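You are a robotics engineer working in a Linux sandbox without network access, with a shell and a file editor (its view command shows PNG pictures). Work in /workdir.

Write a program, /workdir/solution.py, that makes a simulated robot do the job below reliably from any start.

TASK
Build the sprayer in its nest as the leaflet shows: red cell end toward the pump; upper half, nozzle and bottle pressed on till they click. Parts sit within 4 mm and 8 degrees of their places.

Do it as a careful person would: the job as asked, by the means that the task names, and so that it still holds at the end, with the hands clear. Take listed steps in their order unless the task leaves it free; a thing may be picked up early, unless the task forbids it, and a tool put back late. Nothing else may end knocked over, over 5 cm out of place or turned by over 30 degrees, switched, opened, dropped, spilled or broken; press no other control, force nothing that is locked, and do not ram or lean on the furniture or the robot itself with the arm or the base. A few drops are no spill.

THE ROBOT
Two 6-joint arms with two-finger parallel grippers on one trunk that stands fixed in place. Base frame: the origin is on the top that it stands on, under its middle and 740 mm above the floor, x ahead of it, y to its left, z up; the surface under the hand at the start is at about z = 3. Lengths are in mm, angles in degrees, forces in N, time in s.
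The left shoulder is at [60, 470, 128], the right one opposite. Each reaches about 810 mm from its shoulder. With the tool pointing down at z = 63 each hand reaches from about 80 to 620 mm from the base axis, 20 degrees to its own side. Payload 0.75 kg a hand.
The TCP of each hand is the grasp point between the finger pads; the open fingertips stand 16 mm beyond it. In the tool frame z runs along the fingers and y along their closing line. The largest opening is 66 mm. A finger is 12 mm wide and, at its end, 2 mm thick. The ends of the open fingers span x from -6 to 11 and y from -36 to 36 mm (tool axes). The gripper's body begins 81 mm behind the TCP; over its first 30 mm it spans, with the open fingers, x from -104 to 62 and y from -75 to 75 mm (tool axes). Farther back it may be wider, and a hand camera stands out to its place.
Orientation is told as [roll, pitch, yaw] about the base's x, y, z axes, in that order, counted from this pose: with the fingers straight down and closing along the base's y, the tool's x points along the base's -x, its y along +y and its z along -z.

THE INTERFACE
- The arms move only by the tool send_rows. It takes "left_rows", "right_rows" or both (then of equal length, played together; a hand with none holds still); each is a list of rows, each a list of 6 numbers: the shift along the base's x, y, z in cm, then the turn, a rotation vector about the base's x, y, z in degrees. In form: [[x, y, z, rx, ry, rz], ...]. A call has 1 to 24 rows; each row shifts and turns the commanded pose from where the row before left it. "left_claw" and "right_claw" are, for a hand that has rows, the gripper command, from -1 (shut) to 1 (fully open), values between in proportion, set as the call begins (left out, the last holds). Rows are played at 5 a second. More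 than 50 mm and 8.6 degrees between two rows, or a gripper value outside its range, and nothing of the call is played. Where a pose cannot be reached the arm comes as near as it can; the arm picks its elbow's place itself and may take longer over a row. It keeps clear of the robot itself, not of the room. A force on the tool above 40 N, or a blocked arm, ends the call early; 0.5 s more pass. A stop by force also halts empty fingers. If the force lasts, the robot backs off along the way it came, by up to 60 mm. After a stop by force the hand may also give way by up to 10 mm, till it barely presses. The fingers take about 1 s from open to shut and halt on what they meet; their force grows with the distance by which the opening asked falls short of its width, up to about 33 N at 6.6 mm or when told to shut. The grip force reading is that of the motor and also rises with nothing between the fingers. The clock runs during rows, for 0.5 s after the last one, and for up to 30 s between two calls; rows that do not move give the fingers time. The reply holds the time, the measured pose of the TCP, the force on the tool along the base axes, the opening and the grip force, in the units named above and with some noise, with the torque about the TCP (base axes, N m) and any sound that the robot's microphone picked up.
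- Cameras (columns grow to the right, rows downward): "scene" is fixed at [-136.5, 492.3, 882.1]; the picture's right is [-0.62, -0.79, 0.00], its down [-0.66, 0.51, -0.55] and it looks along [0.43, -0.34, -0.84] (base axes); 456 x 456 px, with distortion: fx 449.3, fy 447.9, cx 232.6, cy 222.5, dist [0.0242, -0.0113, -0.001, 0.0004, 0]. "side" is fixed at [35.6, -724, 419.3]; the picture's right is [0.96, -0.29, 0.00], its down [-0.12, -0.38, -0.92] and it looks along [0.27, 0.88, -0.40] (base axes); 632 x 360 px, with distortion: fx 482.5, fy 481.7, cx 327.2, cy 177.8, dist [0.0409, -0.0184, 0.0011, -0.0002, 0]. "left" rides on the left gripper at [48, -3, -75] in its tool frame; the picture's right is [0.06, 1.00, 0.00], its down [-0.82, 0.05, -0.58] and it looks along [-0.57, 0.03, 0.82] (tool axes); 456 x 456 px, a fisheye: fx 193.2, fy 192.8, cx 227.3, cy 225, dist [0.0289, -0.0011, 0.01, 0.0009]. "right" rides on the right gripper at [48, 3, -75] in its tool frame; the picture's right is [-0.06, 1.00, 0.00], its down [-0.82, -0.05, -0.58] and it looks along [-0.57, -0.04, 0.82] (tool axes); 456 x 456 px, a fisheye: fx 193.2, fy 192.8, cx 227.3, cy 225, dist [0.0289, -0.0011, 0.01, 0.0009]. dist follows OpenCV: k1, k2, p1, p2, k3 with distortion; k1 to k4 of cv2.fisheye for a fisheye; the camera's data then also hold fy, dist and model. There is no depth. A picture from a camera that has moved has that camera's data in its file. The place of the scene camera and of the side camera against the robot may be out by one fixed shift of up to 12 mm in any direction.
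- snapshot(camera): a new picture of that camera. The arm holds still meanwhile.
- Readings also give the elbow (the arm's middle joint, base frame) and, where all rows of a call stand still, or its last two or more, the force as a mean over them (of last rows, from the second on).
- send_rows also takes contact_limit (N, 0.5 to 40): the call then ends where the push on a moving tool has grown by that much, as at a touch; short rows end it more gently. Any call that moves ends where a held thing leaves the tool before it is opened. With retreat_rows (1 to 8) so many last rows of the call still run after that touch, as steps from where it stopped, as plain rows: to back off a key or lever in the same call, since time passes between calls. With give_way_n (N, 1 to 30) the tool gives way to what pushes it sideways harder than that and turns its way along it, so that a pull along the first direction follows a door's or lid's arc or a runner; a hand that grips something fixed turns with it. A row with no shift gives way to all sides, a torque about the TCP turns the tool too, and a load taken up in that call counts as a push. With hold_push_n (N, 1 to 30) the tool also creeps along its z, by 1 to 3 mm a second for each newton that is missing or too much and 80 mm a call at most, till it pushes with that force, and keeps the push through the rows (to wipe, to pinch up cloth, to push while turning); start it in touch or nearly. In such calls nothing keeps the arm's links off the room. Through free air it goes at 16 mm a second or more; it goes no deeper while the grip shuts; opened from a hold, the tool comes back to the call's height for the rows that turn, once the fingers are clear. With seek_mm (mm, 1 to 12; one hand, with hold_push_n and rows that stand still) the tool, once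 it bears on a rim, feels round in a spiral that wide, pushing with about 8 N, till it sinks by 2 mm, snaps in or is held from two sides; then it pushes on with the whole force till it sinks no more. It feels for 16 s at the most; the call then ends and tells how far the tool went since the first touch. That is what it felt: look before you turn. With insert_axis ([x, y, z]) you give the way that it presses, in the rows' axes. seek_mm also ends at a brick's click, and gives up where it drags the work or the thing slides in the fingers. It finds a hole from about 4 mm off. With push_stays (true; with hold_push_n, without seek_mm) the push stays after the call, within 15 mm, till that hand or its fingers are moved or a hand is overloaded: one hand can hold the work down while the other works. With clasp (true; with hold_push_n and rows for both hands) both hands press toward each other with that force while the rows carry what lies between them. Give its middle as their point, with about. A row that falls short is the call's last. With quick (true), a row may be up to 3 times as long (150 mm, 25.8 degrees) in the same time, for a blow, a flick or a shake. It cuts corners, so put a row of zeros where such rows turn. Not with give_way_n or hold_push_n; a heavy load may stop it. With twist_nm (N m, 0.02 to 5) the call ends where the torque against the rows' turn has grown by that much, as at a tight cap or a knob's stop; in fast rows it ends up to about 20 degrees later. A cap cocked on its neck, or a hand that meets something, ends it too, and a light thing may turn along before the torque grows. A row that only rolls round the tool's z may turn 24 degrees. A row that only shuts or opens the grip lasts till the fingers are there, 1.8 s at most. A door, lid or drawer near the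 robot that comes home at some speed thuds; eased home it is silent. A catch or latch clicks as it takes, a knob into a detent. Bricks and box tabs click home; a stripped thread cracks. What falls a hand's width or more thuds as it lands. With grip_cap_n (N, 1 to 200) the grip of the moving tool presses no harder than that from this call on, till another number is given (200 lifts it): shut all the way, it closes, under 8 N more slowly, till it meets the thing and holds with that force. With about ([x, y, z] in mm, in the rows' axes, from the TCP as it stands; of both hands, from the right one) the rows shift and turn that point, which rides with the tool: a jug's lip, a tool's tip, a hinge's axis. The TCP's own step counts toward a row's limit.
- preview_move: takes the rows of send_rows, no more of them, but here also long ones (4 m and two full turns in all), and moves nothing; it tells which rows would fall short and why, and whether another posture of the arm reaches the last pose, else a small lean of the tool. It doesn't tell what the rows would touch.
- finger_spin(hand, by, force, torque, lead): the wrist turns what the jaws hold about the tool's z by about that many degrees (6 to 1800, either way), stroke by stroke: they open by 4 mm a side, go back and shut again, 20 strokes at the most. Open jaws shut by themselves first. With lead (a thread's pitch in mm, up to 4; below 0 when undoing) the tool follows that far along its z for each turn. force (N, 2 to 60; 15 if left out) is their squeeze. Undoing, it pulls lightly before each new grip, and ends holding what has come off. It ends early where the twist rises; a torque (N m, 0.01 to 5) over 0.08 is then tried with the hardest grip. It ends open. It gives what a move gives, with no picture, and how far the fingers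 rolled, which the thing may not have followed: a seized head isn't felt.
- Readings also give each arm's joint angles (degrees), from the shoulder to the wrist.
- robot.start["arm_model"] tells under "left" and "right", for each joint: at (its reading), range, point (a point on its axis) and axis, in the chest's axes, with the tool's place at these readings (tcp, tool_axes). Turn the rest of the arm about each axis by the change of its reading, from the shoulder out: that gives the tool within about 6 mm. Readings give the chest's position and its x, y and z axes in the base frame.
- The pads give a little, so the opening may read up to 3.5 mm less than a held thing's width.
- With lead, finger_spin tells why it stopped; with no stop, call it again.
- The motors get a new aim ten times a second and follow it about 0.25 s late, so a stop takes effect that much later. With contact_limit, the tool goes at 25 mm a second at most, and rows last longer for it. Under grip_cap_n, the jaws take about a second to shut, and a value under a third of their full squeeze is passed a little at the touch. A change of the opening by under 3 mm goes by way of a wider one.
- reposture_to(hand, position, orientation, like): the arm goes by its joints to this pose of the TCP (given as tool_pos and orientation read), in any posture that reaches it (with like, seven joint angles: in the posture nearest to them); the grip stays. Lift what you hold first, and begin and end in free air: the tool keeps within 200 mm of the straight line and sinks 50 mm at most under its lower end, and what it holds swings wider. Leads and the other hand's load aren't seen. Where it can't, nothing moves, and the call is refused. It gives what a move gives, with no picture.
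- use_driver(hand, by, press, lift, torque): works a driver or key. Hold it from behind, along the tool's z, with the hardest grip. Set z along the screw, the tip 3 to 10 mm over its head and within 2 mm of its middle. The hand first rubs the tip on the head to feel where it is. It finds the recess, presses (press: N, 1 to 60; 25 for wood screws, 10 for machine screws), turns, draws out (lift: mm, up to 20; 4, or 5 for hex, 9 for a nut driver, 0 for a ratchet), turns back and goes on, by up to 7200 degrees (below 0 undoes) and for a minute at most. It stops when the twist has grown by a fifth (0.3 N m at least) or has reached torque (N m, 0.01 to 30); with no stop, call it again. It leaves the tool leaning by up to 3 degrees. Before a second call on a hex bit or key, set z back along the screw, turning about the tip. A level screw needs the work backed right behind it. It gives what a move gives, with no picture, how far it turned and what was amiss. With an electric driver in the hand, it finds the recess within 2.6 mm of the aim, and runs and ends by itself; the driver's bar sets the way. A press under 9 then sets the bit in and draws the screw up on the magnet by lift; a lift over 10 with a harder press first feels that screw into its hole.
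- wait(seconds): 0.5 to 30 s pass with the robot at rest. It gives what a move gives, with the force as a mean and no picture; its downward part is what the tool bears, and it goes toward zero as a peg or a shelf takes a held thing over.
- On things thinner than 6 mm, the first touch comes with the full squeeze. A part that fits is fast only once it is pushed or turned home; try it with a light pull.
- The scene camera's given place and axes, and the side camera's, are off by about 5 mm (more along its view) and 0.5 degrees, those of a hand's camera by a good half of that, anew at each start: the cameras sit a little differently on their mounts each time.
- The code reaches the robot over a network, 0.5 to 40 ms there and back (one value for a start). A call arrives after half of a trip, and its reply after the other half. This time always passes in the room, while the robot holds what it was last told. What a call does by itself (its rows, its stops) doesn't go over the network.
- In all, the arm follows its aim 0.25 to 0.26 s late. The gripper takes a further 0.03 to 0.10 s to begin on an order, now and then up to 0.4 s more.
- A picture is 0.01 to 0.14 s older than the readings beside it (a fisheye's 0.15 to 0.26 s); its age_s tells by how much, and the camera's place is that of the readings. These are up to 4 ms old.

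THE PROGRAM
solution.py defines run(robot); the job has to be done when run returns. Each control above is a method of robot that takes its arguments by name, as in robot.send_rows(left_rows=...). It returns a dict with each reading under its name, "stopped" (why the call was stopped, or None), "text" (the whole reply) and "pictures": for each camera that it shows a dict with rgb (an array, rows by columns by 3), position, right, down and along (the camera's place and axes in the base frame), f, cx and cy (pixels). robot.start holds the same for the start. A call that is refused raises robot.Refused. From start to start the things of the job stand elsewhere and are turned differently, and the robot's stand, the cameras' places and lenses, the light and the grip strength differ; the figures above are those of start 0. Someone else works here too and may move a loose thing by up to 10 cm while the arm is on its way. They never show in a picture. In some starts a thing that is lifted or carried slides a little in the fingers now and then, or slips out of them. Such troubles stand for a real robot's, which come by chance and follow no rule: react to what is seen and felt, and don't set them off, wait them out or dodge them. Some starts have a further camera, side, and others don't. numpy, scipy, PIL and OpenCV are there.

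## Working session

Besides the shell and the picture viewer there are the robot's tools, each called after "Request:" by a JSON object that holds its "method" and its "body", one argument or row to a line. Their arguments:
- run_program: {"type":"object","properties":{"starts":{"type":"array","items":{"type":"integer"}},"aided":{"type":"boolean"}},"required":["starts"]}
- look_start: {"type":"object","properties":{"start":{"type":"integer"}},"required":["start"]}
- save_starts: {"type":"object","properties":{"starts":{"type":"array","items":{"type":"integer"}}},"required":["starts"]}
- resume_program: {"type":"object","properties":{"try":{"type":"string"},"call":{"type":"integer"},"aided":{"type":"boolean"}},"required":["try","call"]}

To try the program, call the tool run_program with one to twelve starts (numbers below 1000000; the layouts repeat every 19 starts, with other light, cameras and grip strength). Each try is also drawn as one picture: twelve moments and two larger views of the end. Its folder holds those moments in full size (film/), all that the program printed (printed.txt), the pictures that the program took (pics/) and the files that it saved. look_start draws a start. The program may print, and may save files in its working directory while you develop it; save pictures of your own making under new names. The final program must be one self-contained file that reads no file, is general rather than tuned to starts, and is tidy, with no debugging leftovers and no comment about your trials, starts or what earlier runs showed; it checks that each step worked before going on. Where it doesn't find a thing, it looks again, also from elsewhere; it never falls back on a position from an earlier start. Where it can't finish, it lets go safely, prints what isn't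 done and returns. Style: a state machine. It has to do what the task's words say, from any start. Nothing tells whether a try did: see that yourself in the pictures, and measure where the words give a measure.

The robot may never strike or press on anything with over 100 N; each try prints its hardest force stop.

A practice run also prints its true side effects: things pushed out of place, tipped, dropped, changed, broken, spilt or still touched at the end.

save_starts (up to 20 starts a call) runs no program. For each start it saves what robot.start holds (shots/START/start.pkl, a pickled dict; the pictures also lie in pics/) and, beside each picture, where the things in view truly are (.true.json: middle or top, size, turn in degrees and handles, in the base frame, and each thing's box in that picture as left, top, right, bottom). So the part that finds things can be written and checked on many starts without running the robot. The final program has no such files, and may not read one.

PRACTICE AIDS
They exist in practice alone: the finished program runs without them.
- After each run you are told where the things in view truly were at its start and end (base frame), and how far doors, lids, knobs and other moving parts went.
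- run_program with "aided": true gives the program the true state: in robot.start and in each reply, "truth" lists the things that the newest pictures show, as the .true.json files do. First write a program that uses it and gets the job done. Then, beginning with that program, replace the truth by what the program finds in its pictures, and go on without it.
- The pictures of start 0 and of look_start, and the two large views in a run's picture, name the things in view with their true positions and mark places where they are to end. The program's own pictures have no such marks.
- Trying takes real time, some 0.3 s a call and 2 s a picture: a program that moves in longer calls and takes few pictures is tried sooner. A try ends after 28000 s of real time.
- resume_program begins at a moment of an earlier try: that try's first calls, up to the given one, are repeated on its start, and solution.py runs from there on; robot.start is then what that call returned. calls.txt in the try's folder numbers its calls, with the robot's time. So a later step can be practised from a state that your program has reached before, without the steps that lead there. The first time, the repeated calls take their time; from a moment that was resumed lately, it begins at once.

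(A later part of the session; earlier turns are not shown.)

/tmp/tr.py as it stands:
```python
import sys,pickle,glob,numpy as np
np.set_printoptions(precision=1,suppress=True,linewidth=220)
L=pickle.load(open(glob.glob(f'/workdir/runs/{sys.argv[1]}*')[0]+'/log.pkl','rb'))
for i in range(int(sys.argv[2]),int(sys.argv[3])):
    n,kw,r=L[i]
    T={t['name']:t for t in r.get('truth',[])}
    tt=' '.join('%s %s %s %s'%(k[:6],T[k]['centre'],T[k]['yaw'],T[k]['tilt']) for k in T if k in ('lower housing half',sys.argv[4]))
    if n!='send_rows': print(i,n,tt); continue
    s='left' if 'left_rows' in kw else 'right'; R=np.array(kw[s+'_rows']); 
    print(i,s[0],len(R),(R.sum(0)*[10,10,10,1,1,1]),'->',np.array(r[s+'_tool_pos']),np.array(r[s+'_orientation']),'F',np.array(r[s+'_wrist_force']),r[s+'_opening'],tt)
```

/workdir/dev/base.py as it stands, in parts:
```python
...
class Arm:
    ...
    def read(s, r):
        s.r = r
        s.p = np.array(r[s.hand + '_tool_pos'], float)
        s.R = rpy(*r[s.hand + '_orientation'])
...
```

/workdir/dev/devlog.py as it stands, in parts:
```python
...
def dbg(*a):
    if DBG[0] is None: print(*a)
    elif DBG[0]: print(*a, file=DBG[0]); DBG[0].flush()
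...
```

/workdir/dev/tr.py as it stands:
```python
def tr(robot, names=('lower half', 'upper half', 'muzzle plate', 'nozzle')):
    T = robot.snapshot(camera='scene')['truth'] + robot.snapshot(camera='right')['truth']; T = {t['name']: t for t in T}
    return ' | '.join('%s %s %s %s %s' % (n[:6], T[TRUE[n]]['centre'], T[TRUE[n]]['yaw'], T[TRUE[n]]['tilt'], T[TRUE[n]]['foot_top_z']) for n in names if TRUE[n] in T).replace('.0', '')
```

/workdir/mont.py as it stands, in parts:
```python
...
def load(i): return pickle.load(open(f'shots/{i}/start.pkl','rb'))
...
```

```bash
cd /workdir && python /tmp/tr.py 051_start87 108 120 "purple battery cell" | cut -c1-220; echo; python /tmp/tr.py 051_start85 140 154 "purple battery cell" | cut -c1-220; echo;  python /tmp/tr.py 051_start83 112 147 "purple battery cell" | cut -c1-220
```

```text
108 l 4 [ -0.7   0.6 -13.4  -0.1   0.1  -0.6] -> [252.4 109.8  56.3] [ 0.8 -2.6 -3.7] F [ 0.4 -1.   1.8] 13.3 lower  [285.0, 31.0, 18.0] -90.0 0 purple [246.0, 111.0, 44.0] -90.0 0
109 l 4 [-1.5 -1.1 -9.9 -0.   0.6  0.6] -> [252.4 108.6  47.6] [ 0.8 -2.5 -3.3] F [-0.1 -0.9  2.4] 13.3 lower  [285.0, 31.0, 18.0] -90.0 0 purple [246.0, 110.0, 35.0] -90.0 0
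110 snapshot lower  [285.0, 31.0, 18.0] -90.0 0 purple [246.0, 110.0, 35.0] -90.0 0
111 l 2 [-0.2  0.4 -2.   0.3  0.1 -0.3] -> [251.2 108.2  44.3] [ 0.7 -1.8 -3.4] F [ 0.2 -1.   1.7] 13.3 lower  [285.0, 31.0, 18.0] -90.0 0 purple [245.0, 110.0, 32.0] -90.0 1
112 l 2 [ 0.2  0.1  0.   0.  -0.1 -0. ] -> [251.1 108.3  44.1] [ 0.7 -1.8 -3.4] F [-0.4 -0.2  2.9] 13.3 lower  [285.0, 31.0, 18.0] -90.0 0 purple [245.0, 110.0, 32.0] -90.0 1
113 l 2 [ 0.4  0.2  0.   0.1 -0.1 -0.1] -> [252.1 108.9  44.1] [ 0.9 -2.1 -3.4] F [ 0.1 -1.1  1.9] 13.3 lower  [285.0, 31.0, 18.0] -90.0 0 purple [245.0, 111.0, 32.0] -90.0 0
114 l 3 [-0.2  0.3 -1.9  0.2  0.1  0. ] -> [251.4 110.1  42. ] [ 1.1 -2.  -3.4] F [-0.2 -0.6  1.6] 13.3 lower  [285.0, 31.0, 18.0] -90.0 0 purple [245.0, 112.0, 30.0] -90.0 1
115 l 3 [-0.2  0.4 -1.9  0.2  0.1  0. ] -> [251.3 110.5  40.1] [ 1.4 -1.8 -3.8] F [-1.1  3.2  1.4] 13.3 lower  [285.0, 31.0, 18.0] -90.0 0 purple [245.0, 112.0, 28.0] -90.0 1
116 l 7 [0. 0. 0. 0. 0. 0.] -> [250.1 109.4  39.4] [ 1.3 -1.8 -3.7] F [-0.6 -0.1  3.1] 19.2 lower  [286.0, 34.0, 22.0] -88.0 2 purple [242.0, 113.0, 23.0] -90.0 2
117 l 3 [ 2.2 -3.4 23.4 -1.6 -0.9  0.1] -> [250.2 110.7  50.7] [ 1.4 -1.8 -3.6] F [ 0.6 -0.4 -4.4] 19.3 lower  [285.0, 35.0, 22.0] -87.0 2 purple [242.0, 113.0, 23.0] -89.0 3
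118 l 6 [ 0.1  2.1 24.4  0.1 -0.1  0.3] -> [251.3 112.   75.1] [ 1.3 -2.  -3.3] F [-0.1 -0.2 -4.2] 65.8 lower  [285.0, 35.0, 22.0] -87.0 2 purple [242.0, 113.0, 23.0] -89.0 3
119 snapshot lower  [285.0, 35.0, 22.0] -87.0 2 purple [242.0, 113.0, 23.0] -89.0 3

140 l 4 [  1.2   2.  -12.5  -0.3   0.5  -0.2] -> [ 96.3 110.8  56.5] [  -0.3   -1.8 -179.6] F [-0.3  0.5  1.3] 13.0 lower  [135.0, 30.0, 18.0] -90.0 0 purple [98.0, 110.0, 43.0] -90.0 4
141 l 4 [-0.4 -0.1 -8.1 -0.1  0.1  0.1] -> [ 96.2 111.2  49. ] [  -0.1   -1.9 -179.7] F [-0.6 -0.4  2.5] 13.0 lower  [135.0, 30.0, 18.0] -90.0 0 purple [99.0, 110.0, 35.0] -90.0 4
142 snapshot lower  [135.0, 30.0, 18.0] -90.0 0 purple [99.0, 110.0, 35.0] -90.0 4
143 l 2 [-0.9  0.1 -2.8  0.3  0.3 -0. ] -> [ 95.3 111.4  45.6] [  -0.5   -2.2 -179.6] F [0.  0.3 1.6] 13.0 lower  [135.0, 30.0, 18.0] -90.0 0 purple [97.0, 110.0, 32.0] -90.0 4
144 l 2 [ 0.4 -3.3  9.3 -1.8 -0.2  0. ] -> [ 95.3 111.   46.3] [  -0.2   -2.2 -179.8] F [ 0.8 -5.  -2.3] 13.0 lower  [135.0, 30.0, 18.0] -90.0 0 purple [97.0, 110.0, 33.0] -90.0 4
145 l 2 [ 0.1 -0.7  0.  -0.2 -0.   0.3] -> [ 95.4 109.3  46.9] [   0.3   -2.2 -179.6] F [ 1.2 -3.9 -1.5] 13.0 lower  [135.0, 30.0, 18.0] -90.0 0 purple [98.0, 108.0, 33.0] -90.0 4
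146 l 2 [ 0.8  1.7 -0.1  0.5 -0.2 -0.1] -> [ 95.7 109.4  47.1] [   0.3   -2.1 -179.4] F [ 0.5 -7.3 -3.2] 13.0 lower  [135.0, 30.0, 18.0] -90.0 0 purple [98.0, 108.0, 34.0] -90.0 4
147 l 3 [-0.2  1.5 -7.5  1.2  0.1  0. ] -> [ 96.1 111.1  45.6] [  -0.3   -2.  -179.5] F [-1.3  4.3  0.8] 13.0 lower  [135.0, 30.0, 18.0] -90.0 0 purple [98.0, 110.0, 32.0] -90.0 4
148 l 3 [-0.   0.4 -1.7  0.3  0.  -0. ] -> [ 96.1 111.1  45.5] [  -0.3   -2.  -179.5] F [-1.   0.6  2.6] 13.0 lower  [135.0, 30.0, 18.0] -90.0 0 purple [98.0, 110.0, 32.0] -90.0 4
149 l 3 [-0.   0.4 -1.7  0.3  0.   0. ] -> [ 96.2 110.8  45.4] [  -0.2   -2.  -179.5] F [-0.1  2.3  6.3] 13.0 lower  [135.0, 29.0, 18.0] -90.0 0 purple [98.0, 110.0, 32.0] -90.0 4
150 l 7 [0. 0. 0. 0. 0. 0.] -> [ 96.3 110.6  45.4] [  -0.1   -2.  -179.5] F [ 0.7 -2.9  0.8] 19.0 lower  [135.0, 29.0, 18.0] -90.0 0 purple [98.0, 110.0, 27.0] -90.0 9
151 l 3 [ 1.4 -4.3 24.  -2.  -0.2  0.1] -> [ 97.  111.4  57.1] [  -0.2   -2.1 -179.5] F [ 0.  -1.  -4.7] 19.1 lower  [135.0, 30.0, 18.0] -90.0 0 purple [98.0, 110.0, 27.0] -90.0 9
152 l 6 [ 1.6  1.8 24.7  0.1 -0.1 -0. ] -> [ 99.5 111.2  83.2] [  -0.2   -2.  -179.4] F [ 0.  -0.1 -3.4] 65.8 lower  [135.0, 30.0, 18.0] -90.0 0 purple [98.0, 110.0, 27.0] -90.0 9
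153 snapshot lower  [135.0, 30.0, 18.0] -90.0 0 purple [98.0, 110.0, 27.0] -90.0 9

112 l 4 [-1.4 -0.7 -9.1  0.2 -0.4 -0.5] -> [140.7  63.8  47.6] [  0.2  -4.6 179.1] F [ 0.1 -1.   2.1] 13.3 lower  [184.0, -21.0, 18.0] -89.0 0 purple [145.0, 60.0, 34.0] 100.0 107
113 snapshot lower  [184.0, -21.0, 18.0] -89.0 0 purple [145.0, 60.0, 34.0] 100.0 107
114 l 2 [-0.4 -2.   0.1 -0.6  0.1  0.1] -> [140.   62.1  46.4] [  0.6  -4.4 178.8] F [ 0.4 -0.8  2.5] 13.3 lower  [184.0, -21.0, 18.0] -89.0 0 purple [144.0, 58.0, 33.0] 100.0 107
115 l 2 [ 1.9  2.8 -0.2  0.8 -0.5  0.3] -> [141.8  64.2  45.6] [  0.1  -3.9 178.8] F [-1.4  2.3  0.8] 13.3 lower  [184.0, -21.0, 18.0] -89.0 0 purple [146.0, 59.0, 32.0] 98.0 107
116 l 2 [-0.8 -2.   9.9 -1.4  0.   0.2] -> [140.4  64.7  45.6] [  0.   -4.3 179.2] F [ 0.3 -2.2 -3.4] 13.3 lower  [184.0, -21.0, 18.0] -89.0 0 purple [145.0, 60.0, 32.0] 99.0 107
117 l 2 [ 1.5 -1.6 -0.  -0.5 -0.4 -0.4] -> [140.5  63.6  45.8] [  0.3  -4.2 178.8] F [ 0.3 -4.7 -2. ] 13.3 lower  [184.0, -21.0, 18.0] -89.0 0 purple [145.0, 59.0, 32.0] 99.0 107
118 l 3 [ -0.4   1.7 -10.2   1.4   0.3  -0. ] -> [142.   62.8  45.1] [  0.6  -3.7 178.8] F [0.5 1.4 1.7] 13.3 lower  [184.0, -21.0, 18.0] -89.0 0 purple [147.0, 58.0, 32.0] 98.0 107
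119 l 3 [-0.1  0.4 -2.   0.3  0.1 -0. ] -> [142.   62.9  44.8] [  0.5  -3.7 178.8] F [-0.6  0.3  3.9] 13.3 lower  [184.0, -21.0, 18.0] -89.0 0 purple [147.0, 58.0, 31.0] 98.0 107
120 l 7 [0. 0. 0. 0. 0. 0.] -> [141.8  64.   41.5] [ -0.2  -3.9 178.8] F [-1.1  0.3  1.4] 19.2 lower  [183.0, -19.0, 18.0] -90.0 0 purple [146.0, 61.0, 27.0] 62.0 108
121 l 3 [ 0.7 -3.3 21.8 -1.3 -0.2 -0.1] -> [141.5  63.   52.7] [ -0.3  -4.  178.7] F [ 0.4 -1.3 -3.9] 19.2 lower  [183.0, -19.0, 18.0] -90.0 0 purple [146.0, 61.0, 27.0] 62.0 108
122 l 6 [-0.1 -0.1 24.4  0.1  0.1 -0.3] -> [141.   63.   77.5] [ -0.2  -4.2 178.4] F [-0.7 -1.9 -3.8] 65.7 lower  [183.0, -19.0, 18.0] -90.0 0 purple [146.0, 61.0, 27.0] 62.0 108
123 snapshot lower  [183.0, -19.0, 18.0] -90.0 0 purple [146.0, 61.0, 27.0] 62.0 108
124 l 19 [  5.8   6.4  21.7 -12.   10.8 101.5] -> [145.9  65.5 103.7] [ -2.1 -14.1 -79. ] F [ 1.  -6.8 -0.5] 65.7 lower  [183.0, -19.0, 18.0] -90.0 0 purple [146.0, 61.0, 27.0] 62.0 108
125 snapshot lower  [183.0, -19.0, 18.0] -90.0 0 purple [146.0, 61.0, 27.0] 62.0 108
126 l 11 [-2.3  2.1 -9.2  3.9  0.7 39.8] -> [145.3  70.4 101. ] [ -0.9 -11.5 -39.5] F [-1.4  5.2 -1.1] 65.7 lower  [183.0, -19.0, 18.0] -90.0 0 purple [146.0, 61.0, 27.0] 62.0 108
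127 snapshot lower  [183.0, -19.0, 18.0] -90.0 0 purple [146.0, 61.0, 27.0] 62.0 108
128 l 18 [  1.   -4.1   0.4  -5.7   3.2 -79.8] -> [145.8  62.6 103.5] [  -1.7  -15.8 -119. ] F [ 0.6 -0.9  2. ] 65.7 lower  [183.0, -19.0, 18.0] -90.0 0 purple [146.0, 61.0, 27.0] 62.0 108
129 snapshot lower  [183.0, -19.0, 18.0] -90.0 0 purple [146.0, 61.0, 27.0] 62.0 108
130 l 22 [ -0.6   2.4 -25.9  25.7   8.7 115.5] -> [145.5  64.7  78.7] [-0.4  3.4 -1.7] F [-0.2 -0.4  1.7] 0.0 lower  [183.0, -19.0, 18.0] -90.0 0 purple [146.0, 61.0, 27.0] 62.0 108
131 l 4 [0. 0. 0. 0. 0. 0.] -> [145.4  64.9  78.4] [-0.4  3.4 -1.7] F [ 0.8 -0.1  2. ] 0.0 lower  [183.0, -19.0, 18.0] -90.0 0 purple [146.0, 61.0, 27.0] 62.0 108
132 snapshot lower  [183.0, -19.0, 18.0] -90.0 0 purple [146.0, 61.0, 27.0] 62.0 108
133 l 5 [  3.3   0.3 -16.6  -1.2  -0.4   0.8] -> [146.1  65.9  60.4] [-1.4  2.9 -1.1] F [ 0.2 -1.4  2.4] 0.0 lower  [183.0, -19.0, 18.0] -90.0 0 purple [146.0, 61.0, 27.0] 62.0 108
134 l 2 [ 1.1 -1.3 -0.  -0.4 -0.3 -0.1] -> [147.2  64.9  60.1] [-1.8  2.7 -1. ] F [ 0.3 -1.5  2.5] 0.0 lower  [183.0, -19.0, 18.0] -90.0 0 purple [146.0, 61.0, 27.0] 62.0 108
135 l 3 [-0.1  0.3 -2.   0.3  0.1 -0. ] -> [147.6  65.   59.3] [-1.7  2.6 -1.1] F [-0.2  1.2  2.4] 0.0 lower  [183.0, -19.0, 18.0] -90.0 0 purple [146.0, 61.0, 27.0] 62.0 108
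136 l 3 [-0.1  0.3 -2.   0.3  0.1 -0. ] -> [147.8  65.   57.9] [-1.7  2.5 -1. ] F [ 0.3 -0.5  3.4] 0.0 lower  [183.0, -19.0, 18.0] -90.0 0 purple [146.0, 61.0, 27.0] 62.0 108
137 l 3 [-0.1  0.3 -2.   0.3  0.1  0. ] -> [148.1  65.8  55.1] [-1.3  2.7 -1. ] F [-1.5  1.7  1.2] 0.0 lower  [183.0, -19.0, 18.0] -90.0 0 purple [146.0, 61.0, 27.0] 62.0 108
138 l 3 [-0.1  0.3 -2.   0.3  0.1  0. ] -> [147.9  66.5  52. ] [-0.8  2.8 -1. ] F [-1.   3.7  0.1] 0.0 lower  [183.0, -19.0, 18.0] -90.0 0 purple [146.0, 61.0, 27.0] 62.0 108
139 l 3 [-0.1  0.3 -2.   0.3  0.1 -0. ] -> [147.9  66.5  51.8] [-0.7  2.8 -1. ] F [-0.2  0.6  0.6] 0.0 lower  [183.0, -19.0, 18.0] -90.0 0 purple [146.0, 61.0, 27.0] 62.0 108
140 l 3 [-0.1  0.3 -2.   0.3  0.1  0. ] -> [147.9  67.   50.8] [-0.5  2.9 -1. ] F [-1.4  4.2  3.7] 0.0 lower  [183.0, -19.0, 18.0] -90.0 0 purple [146.0, 61.0, 26.0] 61.0 107
141 l 3 [-0.1  0.3 -2.   0.3  0.1 -0. ] -> [147.9  66.9  50.6] [-0.5  2.9 -1. ] F [-0.4  3.   7.7] 0.0 lower  [183.0, -19.0, 18.0] -90.0 0 purple [146.0, 61.0, 26.0] 62.0 107
142 l 3 [-0.1  0.4 -2.   0.3  0.1  0. ] -> [148.   66.7  50.6] [-0.5  2.9 -1. ] F [-0.9  5.3  9. ] 0.0 lower  [183.0, -19.0, 18.0] -90.0 0 purple [146.0, 60.0, 26.0] 63.0 108
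143 l 5 [-5.1 -0.6  2.2 -0.7 -0.2 -0. ] -> [147.9  66.5  50.2] [-0.5  2.5 -0.7] F [ 1.1 -0.8 11. ] 0.0 lower  [183.0, -19.0, 18.0] -90.0 0 purple [146.0, 60.0, 27.0] 65.0 110
144 l 2 [ 3.9 -1.1  5.3 -0.4 -0.2  0.3] -> [147.9  66.5  50.4] [-0.5  2.5 -0.7] F [-0.2  3.2  4. ] 0.0 lower  [183.0, -19.0, 18.0] -90.0 0 purple [146.0, 60.0, 27.0] 64.0 109
145 l 2 [ 0.5 -2.9 18.8 -1.4 -0.3 -0.1] -> [147.1  66.6  58.9] [-0.4  2.7 -0.8] F [-0.6 -0.9 -4.1] 0.0 lower  [183.0, -19.0, 18.0] -90.0 0 purple [145.0, 60.0, 27.0] 62.0 108
146 l 6 [-0.8  1.4 25.6  0.1  0.1 -0.5] -> [146.4  67.2  83.9] [-0.5  2.9 -1.3] F [-0.2 -0.5 -5.1] 66.1 lower  [183.0, -19.0, 18.0] -90.0 0 purple [145.0, 60.0, 27.0] 62.0 108
```

```bash
cd /workdir && cat dev/taps.py; python dev/taps.py "05*_*" | cut -c1-190 | head -150
```

```text
import pickle,re,glob,sys,numpy as np,math
N={'collar':('flanged bottle collar',(-26.7+1.2,-57.9)),'muzzle plate':('muzzle plate',(0,-99)),'switch panel':('black-keyed switch panel',(0,95))}
rows={k:[] for k in N}
for d in sorted(glob.glob('/workdir/runs/'+sys.argv[1])):
    L=pickle.load(open(d+'/log.pkl','rb')); lines=open(d+'/dbg.txt').read().split('\n'); call=0; first=True
    for i,l in enumerate(lines):
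        m=re.match(r'   look (\d+)',l)
        if m: call=int(m[1])
        if l.startswith('STATE slot'): n=0
        if l.startswith('   felt'):
            m=re.match(r'   offset (.*?) \[(.*?)\]',lines[i+1]); name=m[1]; off=[float(x) for x in m[2].split()]
            T={t['name']:t for t in L[call][2].get('truth',[])}
            if N[name][0] not in T or 'lower housing half' not in T: continue
            h=T['lower housing half']; a=math.radians(h['yaw']+90); R=np.array([[math.cos(a),-math.sin(a)],[math.sin(a),math.cos(a)]])
            rel=R.T@(np.array(T[N[name][0]]['centre'][:2])-h['centre'][:2])-[58.5,0]-N[name][1]
            rows[name].append((n,float(l.split()[1]),off[0],off[1],off[2],rel[0],rel[1],T[N[name][0]]['centre'][2])); n+=1
np.set_printoptions(precision=1,suppress=True,linewidth=150)
for k,r in rows.items():
    r=np.array(r); down=r[:,7]<28.5; ax=0 if k=='collar' else 1
    print(k,len(r),'first tap in:',down[r[:,0]==0].mean().round(2),'felt in',np.percentile(r[down,1],[5,50,95]),'felt out',np.percentile(r[~down,1],[5,50,95]))
    print(' in : est',r[down,2:5].mean(0),r[down,2:5].std(0),'true',r[down,5:7].mean(0),r[down,5:7].std(0))
    print(' out: est across',np.sort(r[~down,2+ax])); print('      true across',r[~down,5+ax][np.argsort(r[~down,2+ax])]-r[down,5+ax].mean()); print('      true along ',r[~down,6-ax][np.argsort(r[~down,2+ax])]-r[down,6-ax].mean());print('      est z      ',r[~down,4][np.argsort(r[~down,2+ax])])
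collar 31 first tap in: 0.78 felt in [-1.  -0.3  0.3] felt out [2.2 2.6 3. ]
 in : est [-0.1  0.1  0.4] [0.4 0.3 0.3] true [-0.5 -0.1] [0.5 0.5]
 out: est across [-1.6 -1.3  1.5  1.5  1.7  1.8  2.   2.3]
      true across [-0.5 -0.5  2.5  2.5  2.5  1.5  2.5  3.5]
      true along  [ 0.   0.   0.   0.   1.   0.  -0.6  0. ]
      est z       [3.2 4.  2.5 3.3 3.4 3.3 4.1 3.2]
muzzle plate 78 first tap in: 0.63 felt in [-0.3  0.2  1.7] felt out [0.1 2.  5.9]
 in : est [-0.4 -0.4  1.3] [0.5 0.7 0.9] true [ 0.5 -0.3] [0.7 0.5]
 out: est across [-3.8 -3.6 -3.4 -3.2 -3.  -2.6 -2.4 -2.3 -2.3 -2.1 -2.1 -1.8 -0.9 -0.9 -0.7 -0.7 -0.6 -0.5 -0.5  0.   0.1  0.1  0.2  0.6  0.8  1.2  1.2  1.3  1.7
  1.7  1.7  1.7  2.   2.   2.1  2.4  2.6  2.6  2.7  2.7  2.8  2.9  2.9  2.9  3.2  3.6  3.7  3.7  3.9  4.1  4.6]
      true across [-2.7 -3.7 -3.7 -3.7 -2.7 -0.7 -0.7 -0.7 -1.7  0.3 -2.7 -1.7 -0.7  0.3 -0.7 -0.7 -0.7 -0.7 -0.7  1.3  0.3  1.3  3.3  0.3  3.3  1.3  1.3  1.3  1.3
  2.3  2.3  2.3  2.3  1.3  2.3  2.3  3.3  2.3  2.3  2.3  5.3  3.3  2.3  4.3  3.3  4.3  4.3  4.3  4.3  4.3  4.3]
      true along  [-2.  -1.  -1.  -0.8 -2.   0.   0.   0.3 -1.  -0.7  0.3 -3.   0.3  0.3 -3.  -1.  -1.  -1.  -3.  -1.   0.  -1.   0.  -1.   0.  -1.   0.  -0.7 -0.7
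 -1.   0.3  1.  -0.7 -1.  -0.7  0.3 -0.6  0.3 -2.  -1.  -1.   0.4 -1.  -2.   0.4 -0.6  2.   0.4  0.  -1.   0.4]
      est z       [ 8.1  7.3  7.   6.7  7.8  5.1  4.4  2.2  6.7  4.7  4.   6.7  5.3  2.5  5.6  5.3  5.4  5.8  5.6  7.1  4.6  4.7  3.   5.4  2.7  7.6  5.7  3.4  3.5
  6.6  2.4  3.3  2.6  6.7  3.5  7.   3.3  4.5  7.6  6.8  6.4  2.9  6.9 11.   6.7  2.8  3.2  6.   7.1  6.6  3.7]
switch panel 31 first tap in: 0.83 felt in [-0.   0.5  1. ] felt out [1.6 2.9 3.2]
 in : est [ 0.2 -0.2  0.3] [0.7 0.5 0.9] true [ 0.8 -1.4] [0.6 0.6]
 out: est across [-2.9 -2.5 -2.3 -0.1  1. ]
      true across [-2.6 -1.6 -2.6  0.4  0.4]
      true along  [-0.3 -0.3 -0.3 -0.3  0.7]
      est z       [3.8 3.  3.9 1.  1.8]
```

```bash
cd /workdir && cat > dev/taps2.py <<'E'
import pickle,re,glob,sys,numpy as np,math
N={'collar':('flanged bottle collar',(-26.7+1.2,-57.9)),'muzzle plate':('muzzle plate',(0,-99)),'switch panel':('black-keyed switch panel',(0,95))}
np.set_printoptions(precision=1,suppress=True,linewidth=200)
for d in sorted(glob.glob('/workdir/runs/'+sys.argv[1])):
    L=pickle.load(open(d+'/log.pkl','rb')); lines=open(d+'/dbg.txt').read().split('\n'); call=0; out=[]
    for i,l in enumerate(lines):
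        m=re.match(r'   look (\d+)',l)
        if m: call=int(m[1])
        if l.startswith('STATE slot'): n=0
        if l.startswith('   felt'):
            m=re.match(r'   offset (.*?) \[(.*?)\]',lines[i+1]); name=m[1]; off=np.array([float(x) for x in m[2].split()])
            T={t['name']:t for t in L[call][2].get('truth',[])}
            if N[name][0] not in T or 'lower housing half' not in T: continue
            h=T['lower housing half']; a=math.radians(h['yaw']+90); R=np.array([[math.cos(a),-math.sin(a)],[math.sin(a),math.cos(a)]]); t=T[N[name][0]]
            rel=R.T@(np.array(t['centre'][:2])-h['centre'][:2])-[58.5,0]-N[name][1]
            if name==sys.argv[2]: out.append('%s %d n%d felt %5s sunk %5s est %s true %s z%d tilt %s %s'%(d[-11:],call,n,l.split()[1],l.split()[2] if len(l.split())>2 else '',off,rel,t['centre'][2],t['tilt'],'ACCEPT' if 'release' in lines[i+2] else ''))
            n+=1
    if len(out)>int(sys.argv[3]): print('\n'.join(out))
E
python dev/taps2.py "05*_*" "muzzle plate" 0
```

```text
050_start61 238 n0 felt  0.41 sunk  1.44 est [-1.   0.2  1.  -0.  -0.6 -0.3] true [-0.2 -1. ] z28 tilt 90 ACCEPT
050_start64 246 n0 felt  0.13 sunk  1.72 est [ 0.2 -1.3  2.9 -0.   0.3 -0.3] true [ 0.8 -1. ] z28 tilt 90 ACCEPT
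050_start66 291 n0 felt  2.16 sunk -0.31 est [-0.5  1.7  3.3  0.2 -0.3  0.1] true [1.5 2. ] z30 tilt 91 
050_start66 307 n1 felt  2.22 sunk -0.06 est [-0.2  2.1  3.5 -0.2 -0.5 -0.2] true [-0.2  2. ] z30 tilt 91 
050_start66 320 n2 felt  2.64 sunk -0.42 est [-0.4 -2.1  4.  -0.   0.5  0.2] true [ 0.7 -3. ] z30 tilt 91 
050_start66 333 n3 felt  1.85 sunk  0.79 est [-0.3  3.7  3.2 -0.  -0.2  0.3] true [2.5 4. ] z30 tilt 91 
050_start66 349 n4 felt  0.57 sunk  1.29 est [ 0.2 -2.8  2.1  2.2  2.3  0.2] true [ 1.5 -1. ] z28 tilt 93 ACCEPT
050_start68 263 n0 felt  0.05 sunk   1.8 est [-0.4  0.4  2.4 -0.5 -1.1 -0.1] true [ 0.8 -0. ] z28 tilt 89 ACCEPT
050_start71 313 n0 felt  0.14 sunk  1.71 est [-0.5  0.1  1.5  0.6 -1.  -0.2] true [1.5 0. ] z28 tilt 91 ACCEPT
050_start72 248 n0 felt  -0.4 sunk  2.25 est [-0.1 -0.3  0.8  0.3 -0.1 -0.2] true [ 1.8 -1.1] z28 tilt 91 ACCEPT
050_start73 244 n0 felt -0.16 sunk  2.01 est [-1.3 -0.1 -0.  -0.4 -0.6 -0.3] true [-0.2 -0. ] z28 tilt 89 ACCEPT
050_start74 284 n0 felt  0.47 sunk  1.38 est [-0.   2.6  4.5 -0.4 -1.8  0.4] true [0.8 2. ] z30 tilt 89 ACCEPT
050_start74 341 n0 felt  0.03 sunk  1.82 est [-0.6 -0.2  0.9 -0.6  0.8 -0.1] true [-0.2 -1. ] z28 tilt 89 ACCEPT
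050_start75 234 n0 felt  0.38 sunk  1.47 est [-0.8 -0.   1.   0.3 -0.2 -0. ] true [0.5 0. ] z28 tilt 91 ACCEPT
050_start76 226 n0 felt  0.34 sunk  1.51 est [-0.3 -0.8  0.7 -0.1  1.2  0.1] true [ 0.8 -0. ] z28 tilt 91 ACCEPT
050_start77 278 n0 felt  5.14 sunk -3.29 est [ 0.2  2.9 11.   0.4  1.6  0. ] true [-1.5  4. ] z34 tilt 89 
050_start77 292 n1 felt  1.82 sunk  3.32 est [ 0.6  0.   7.1 -0.   1.2  0.1] true [-0.5  1. ] z30 tilt 89 
050_start77 308 n2 felt  0.38 sunk  1.44 est [ 1.  -2.6  5.1 -0.1  0.7  0.3] true [ 0.5 -1. ] z29 tilt 89 
050_start77 319 n3 felt  1.72 sunk -1.34 est [0.9 2.8 6.4 0.3 0.3 0. ] true [-0.5  5. ] z30 tilt 88 
050_start77 330 n4 felt  0.22 sunk  1.51 est [ 0.8 -2.4  4.4  0.1  1.   0.4] true [ 0.5 -1. ] z29 tilt 88 ACCEPT
050_start78 287 n0 felt  0.28 sunk  1.57 est [ 0.  -0.6  1.  -0.  -0.3 -0.8] true [1.5 0. ] z28 tilt 90 ACCEPT
051_start74 280 n0 felt  1.87 sunk -0.02 est [-0.7  3.6  2.8  0.9  0.4  0.1] true [-0.1  4. ] z29 tilt 92 
051_start74 296 n1 felt -0.06 sunk  1.93 est [-0.6  0.   0.9 -0.8  0.   0.3] true [ 0.8 -0. ] z28 tilt 90 ACCEPT
051_start79 231 n0 felt   2.1 sunk -0.25 est [-0.5  2.   2.6  0.5  0.5 -0.2] true [-0.2  2. ] z29 tilt 91 
051_start79 243 n1 felt  1.85 sunk  0.25 est [-0.6  1.7  2.4  0.4  0.3 -0.4] true [0.8 2. ] z29 tilt 91 
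051_start79 256 n2 felt  0.24 sunk  1.61 est [-0.6 -0.6  0.6 -0.1  0.5 -0.2] true [ 0.8 -1. ] z28 tilt 90 ACCEPT
051_start80 241 n0 felt   0.1 sunk  1.75 est [-0.2 -0.2  0.9 -0.1  0.7 -0.1] true [-0.2 -0. ] z28 tilt 90 ACCEPT
051_start81 272 n0 felt  1.57 sunk  0.28 est [-0.1  2.9  2.9  1.1 -0.1  0.1] true [0.8 2.9] z29 tilt 92 
051_start81 290 n1 felt  0.34 sunk  1.23 est [-0.3 -0.3  1.2 -0.9  0.6 -0.1] true [-0.2 -0. ] z28 tilt 90 ACCEPT
051_start82 229 n0 felt  1.15 sunk   0.7 est [-0.2  0.1  1.8  0.2 -0.2 -0.4] true [-0.2 -0. ] z28 tilt 91 
051_start82 243 n1 felt  2.78 sunk -1.63 est [-0.4  1.3  3.4 -0.   0.8 -0.2] true [-0.2  1. ] z30 tilt 90 
051_start82 257 n2 felt   1.7 sunk  1.08 est [ 0.6 -0.9  2.5 -0.8  0.4  0. ] true [ 0.8 -0. ] z29 tilt 90 
051_start82 270 n3 felt  2.99 sunk -1.29 est [-0.5  1.7  3.5 -0.7  0.1 -0.1] true [-0.2  1. ] z30 tilt 90 
051_start82 282 n4 felt  1.72 sunk  1.27 est [ 0.5 -2.3  2.2 -0.2  0.1  0.5] true [ 0.8 -1. ] z29 tilt 90 
051_start82 294 n5 felt  2.93 sunk  -1.2 est [-0.2  4.6  3.7 -0.8  0.2  0.1] true [0.9 3.9] z30 tilt 89 
051_start82 321 n0 felt   4.7 sunk -2.85 est [ 1.5 -0.3  4.3 -0.1 -2.8  0.2] true [1.5 0. ] z28 tilt 89 
051_start82 339 n1 felt  6.57 sunk -1.87 est [ 1.9  4.1  6.6  1.6  2.  -0.3] true [-0.5  4. ] z30 tilt 90 
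051_start82 358 n2 felt   5.2 sunk   1.7 est [-0.  -1.8  6.7  2.1  8.  -0.2] true [-2.5 -2. ] z30 tilt 93 
051_start82 376 n3 felt  5.89 sunk -0.59 est [-1.2  2.7  7.6  1.7  2.4 -0.3] true [-1.5  2. ] z31 tilt 92 
051_start82 389 n4 felt  6.45 sunk -0.55 est [-1.4 -3.8  8.1 -0.6  0.1 -0.5] true [-1.5 -3. ] z32 tilt 90 
051_start82 400 n5 felt  5.94 sunk   0.5 est [-0.5  3.9  7.1 -0.1  0.3 -0.3] true [0.5 4. ] z31 tilt 90 
051_start82 438 n0 felt  2.48 sunk -0.63 est [ 0.4  2.4  7.  -0.6  0.1 -0. ] true [0.8 2. ] z32 tilt 89 
051_start82 449 n1 felt  0.91 sunk  1.57 est [ 0.  -0.9  5.3 -0.   0.4 -0.1] true [ 0.8 -1. ] z30 tilt 90 
051_start82 462 n2 felt  0.49 sunk  0.42 est [-0.6 -2.1  4.7 -0.3  0.4 -0.1] true [-0.2 -0. ] z29 tilt 90 
051_start82 472 n3 felt  2.57 sunk -2.08 est [ 0.3  3.2  6.7 -1.   1.   0.1] true [0.8 2.9] z32 tilt 89 
051_start82 485 n4 felt  2.54 sunk  0.03 est [-0.2 -3.2  6.7 -0.6  0.9 -0. ] true [-0.3 -4. ] z32 tilt 90 
051_start82 500 n5 felt  2.25 sunk  0.28 est [ 0.3  3.7  6.  -0.5  1.4 -0.2] true [0.9 3.9] z31 tilt 90 
051_start82 553 n0 felt  0.56 sunk  1.29 est [-0.6 -0.1  1.  -0.5 -0.3  0.1] true [-0.2 -0. ] z28 tilt 90 ACCEPT
051_start84 243 n0 felt -0.54 sunk  2.39 est [ 0.1 -0.3  2.1  0.3 -1.2 -0.3] true [-0.2 -0. ] z28 tilt 90 ACCEPT
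051_start85 484 n0 felt  1.68 sunk  0.17 est [-0.2 -0.4  0.7 -0.  -0.4 -0.1] true [0.5 0. ] z28 tilt 90 
051_start85 495 n1 felt  3.56 sunk -1.88 est [-0.3  0.8  2.7  0.  -0.4 -0.1] true [0.5 3. ] z30 tilt 90 
051_start85 508 n2 felt  3.56 sunk -0.01 est [-0.1  0.2  3.   0.6 -0.4  0.7] true [0.5 3. ] z30 tilt 91 
051_start85 519 n3 felt  1.63 sunk  1.93 est [-0.3  0.3  1.2 -0.4  0.2 -0.1] true [-0.2 -1. ] z28 tilt 90 ACCEPT
051_start86 300 n0 felt  2.06 sunk -0.21 est [-0.1  2.6  3.3  0.8 -0.   0. ] true [-0.2  3. ] z30 tilt 91 
051_start86 313 n1 felt  0.79 sunk  1.27 est [ 0.2 -0.5  2.1 -0.2  0.8 -0.2] true [ 0.8 -1. ] z28 tilt 90 
051_start86 328 n2 felt  0.31 sunk  0.49 est [-0.4 -0.2  1.5 -0.6  0.1  0.3] true [1.5 0. ] z28 tilt 89 ACCEPT
051_start87 290 n0 felt  1.61 sunk  0.24 est [-0.3  1.2  5.7  0.4 -1.4  0.4] true [0.5 1. ] z30 tilt 90 
051_start87 303 n1 felt  0.35 sunk  1.26 est [0.5 0.1 4.6 0.1 0.1 0.4] true [0.5 0. ] z29 tilt 90 
051_start87 314 n2 felt  2.71 sunk -2.35 est [ 0.6 -2.3  6.7  0.2  0.2  0.3] true [-0.5 -2. ] z31 tilt 90 
051_start87 326 n3 felt  0.34 sunk  2.37 est [ 0.2  0.1  4.7 -0.6  0.2 -0.1] true [-0.5  1. ] z29 tilt 89 
051_start87 340 n4 felt  2.72 sunk -2.37 est [ 0.7 -3.4  7.  -0.5  0.7  0.7] true [-0.5 -4. ] z32 tilt 89 
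051_start87 352 n5 felt  2.27 sunk  0.45 est [ 0.6  2.7  6.8 -0.3 -1.1  0.1] true [-0.5  2. ] z31 tilt 90 
051_start87 402 n0 felt  0.18 sunk  1.67 est [ 0.2 -0.5  5.8 -0.7 -1.1  0.2] true [-0.5 -1. ] z29 tilt 89 
051_start87 414 n1 felt  2.14 sunk -1.96 est [1.1 1.2 7.6 0.  0.2 0.5] true [-0.5  1. ] z31 tilt 90 
051_start87 427 n2 felt  0.27 sunk  1.87 est [-0.2 -0.7  5.6  0.5  0.4 -0.6] true [-2.5 -1. ] z29 tilt 90 
051_start87 439 n3 felt  0.27 sunk   0.0 est [-0.3 -0.5  5.6 -0.3  0.7  0.1] true [-2.5 -1. ] z29 tilt 90 
051_start87 449 n4 felt  2.41 sunk -2.14 est [ 1.1 -3.   7.8  0.4  0.5  0. ] true [-1.5 -3. ] z32 tilt 90 
051_start87 467 n5 felt  2.03 sunk  0.39 est [0.8 2.9 6.9 0.5 0.4 0.2] true [-0.5  2. ] z31 tilt 90 
051_start87 517 n0 felt -0.17 sunk  2.02 est [ 0.1  0.6  5.4 -0.2  0.2 -0.1] true [-0.5  0. ] z29 tilt 89 
051_start87 529 n1 felt -0.05 sunk -0.12 est [-0.1 -0.6  5.4 -0.   0.9 -0.1] true [-0.5 -1. ] z29 tilt 90 
051_start87 543 n2 felt -0.19 sunk  0.15 est [-0.1 -0.7  5.3  0.2  0.3 -0.1] true [-0.5 -1. ] z29 tilt 90 
051_start87 559 n3 felt  1.22 sunk -1.41 est [0.8 1.7 6.6 0.2 0.6 0.5] true [-0.5  2. ] z31 tilt 90 
051_start87 569 n4 felt  1.83 sunk -0.62 est [ 1.  -3.6  7.3 -0.1  0.1  0.4] true [-0.5 -4. ] z31 tilt 90 
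051_start87 582 n5 felt  1.48 sunk  0.35 est [ 0.7  2.   6.7 -0.   0.1 -0.1] true [-0.5  1. ] z31 tilt 90 
051_start87 631 n0 felt  0.08 sunk  1.77 est [-0.7  0.1  1.7 -0.2  0.3 -0.2] true [-0.5  0. ] z28 tilt 90 ACCEPT
051_start88 218 n0 felt  0.15 sunk   1.7 est [-1.  -0.2  1.3 -0.7  0.5  0.2] true [-0.5  0. ] z28 tilt 89 ACCEPT
051_start89 253 n0 felt -0.11 sunk  1.96 est [-0.8 -2.1 -0.2 -0.4  0.9  0.3] true [0.5 0. ] z28 tilt 90 
051_start89 266 n1 felt -0.18 sunk  0.06 est [-0.8 -1.7 -0.3 -1.7  0.1  0.2] true [0.5 0. ] z28 tilt 88 ACCEPT
```

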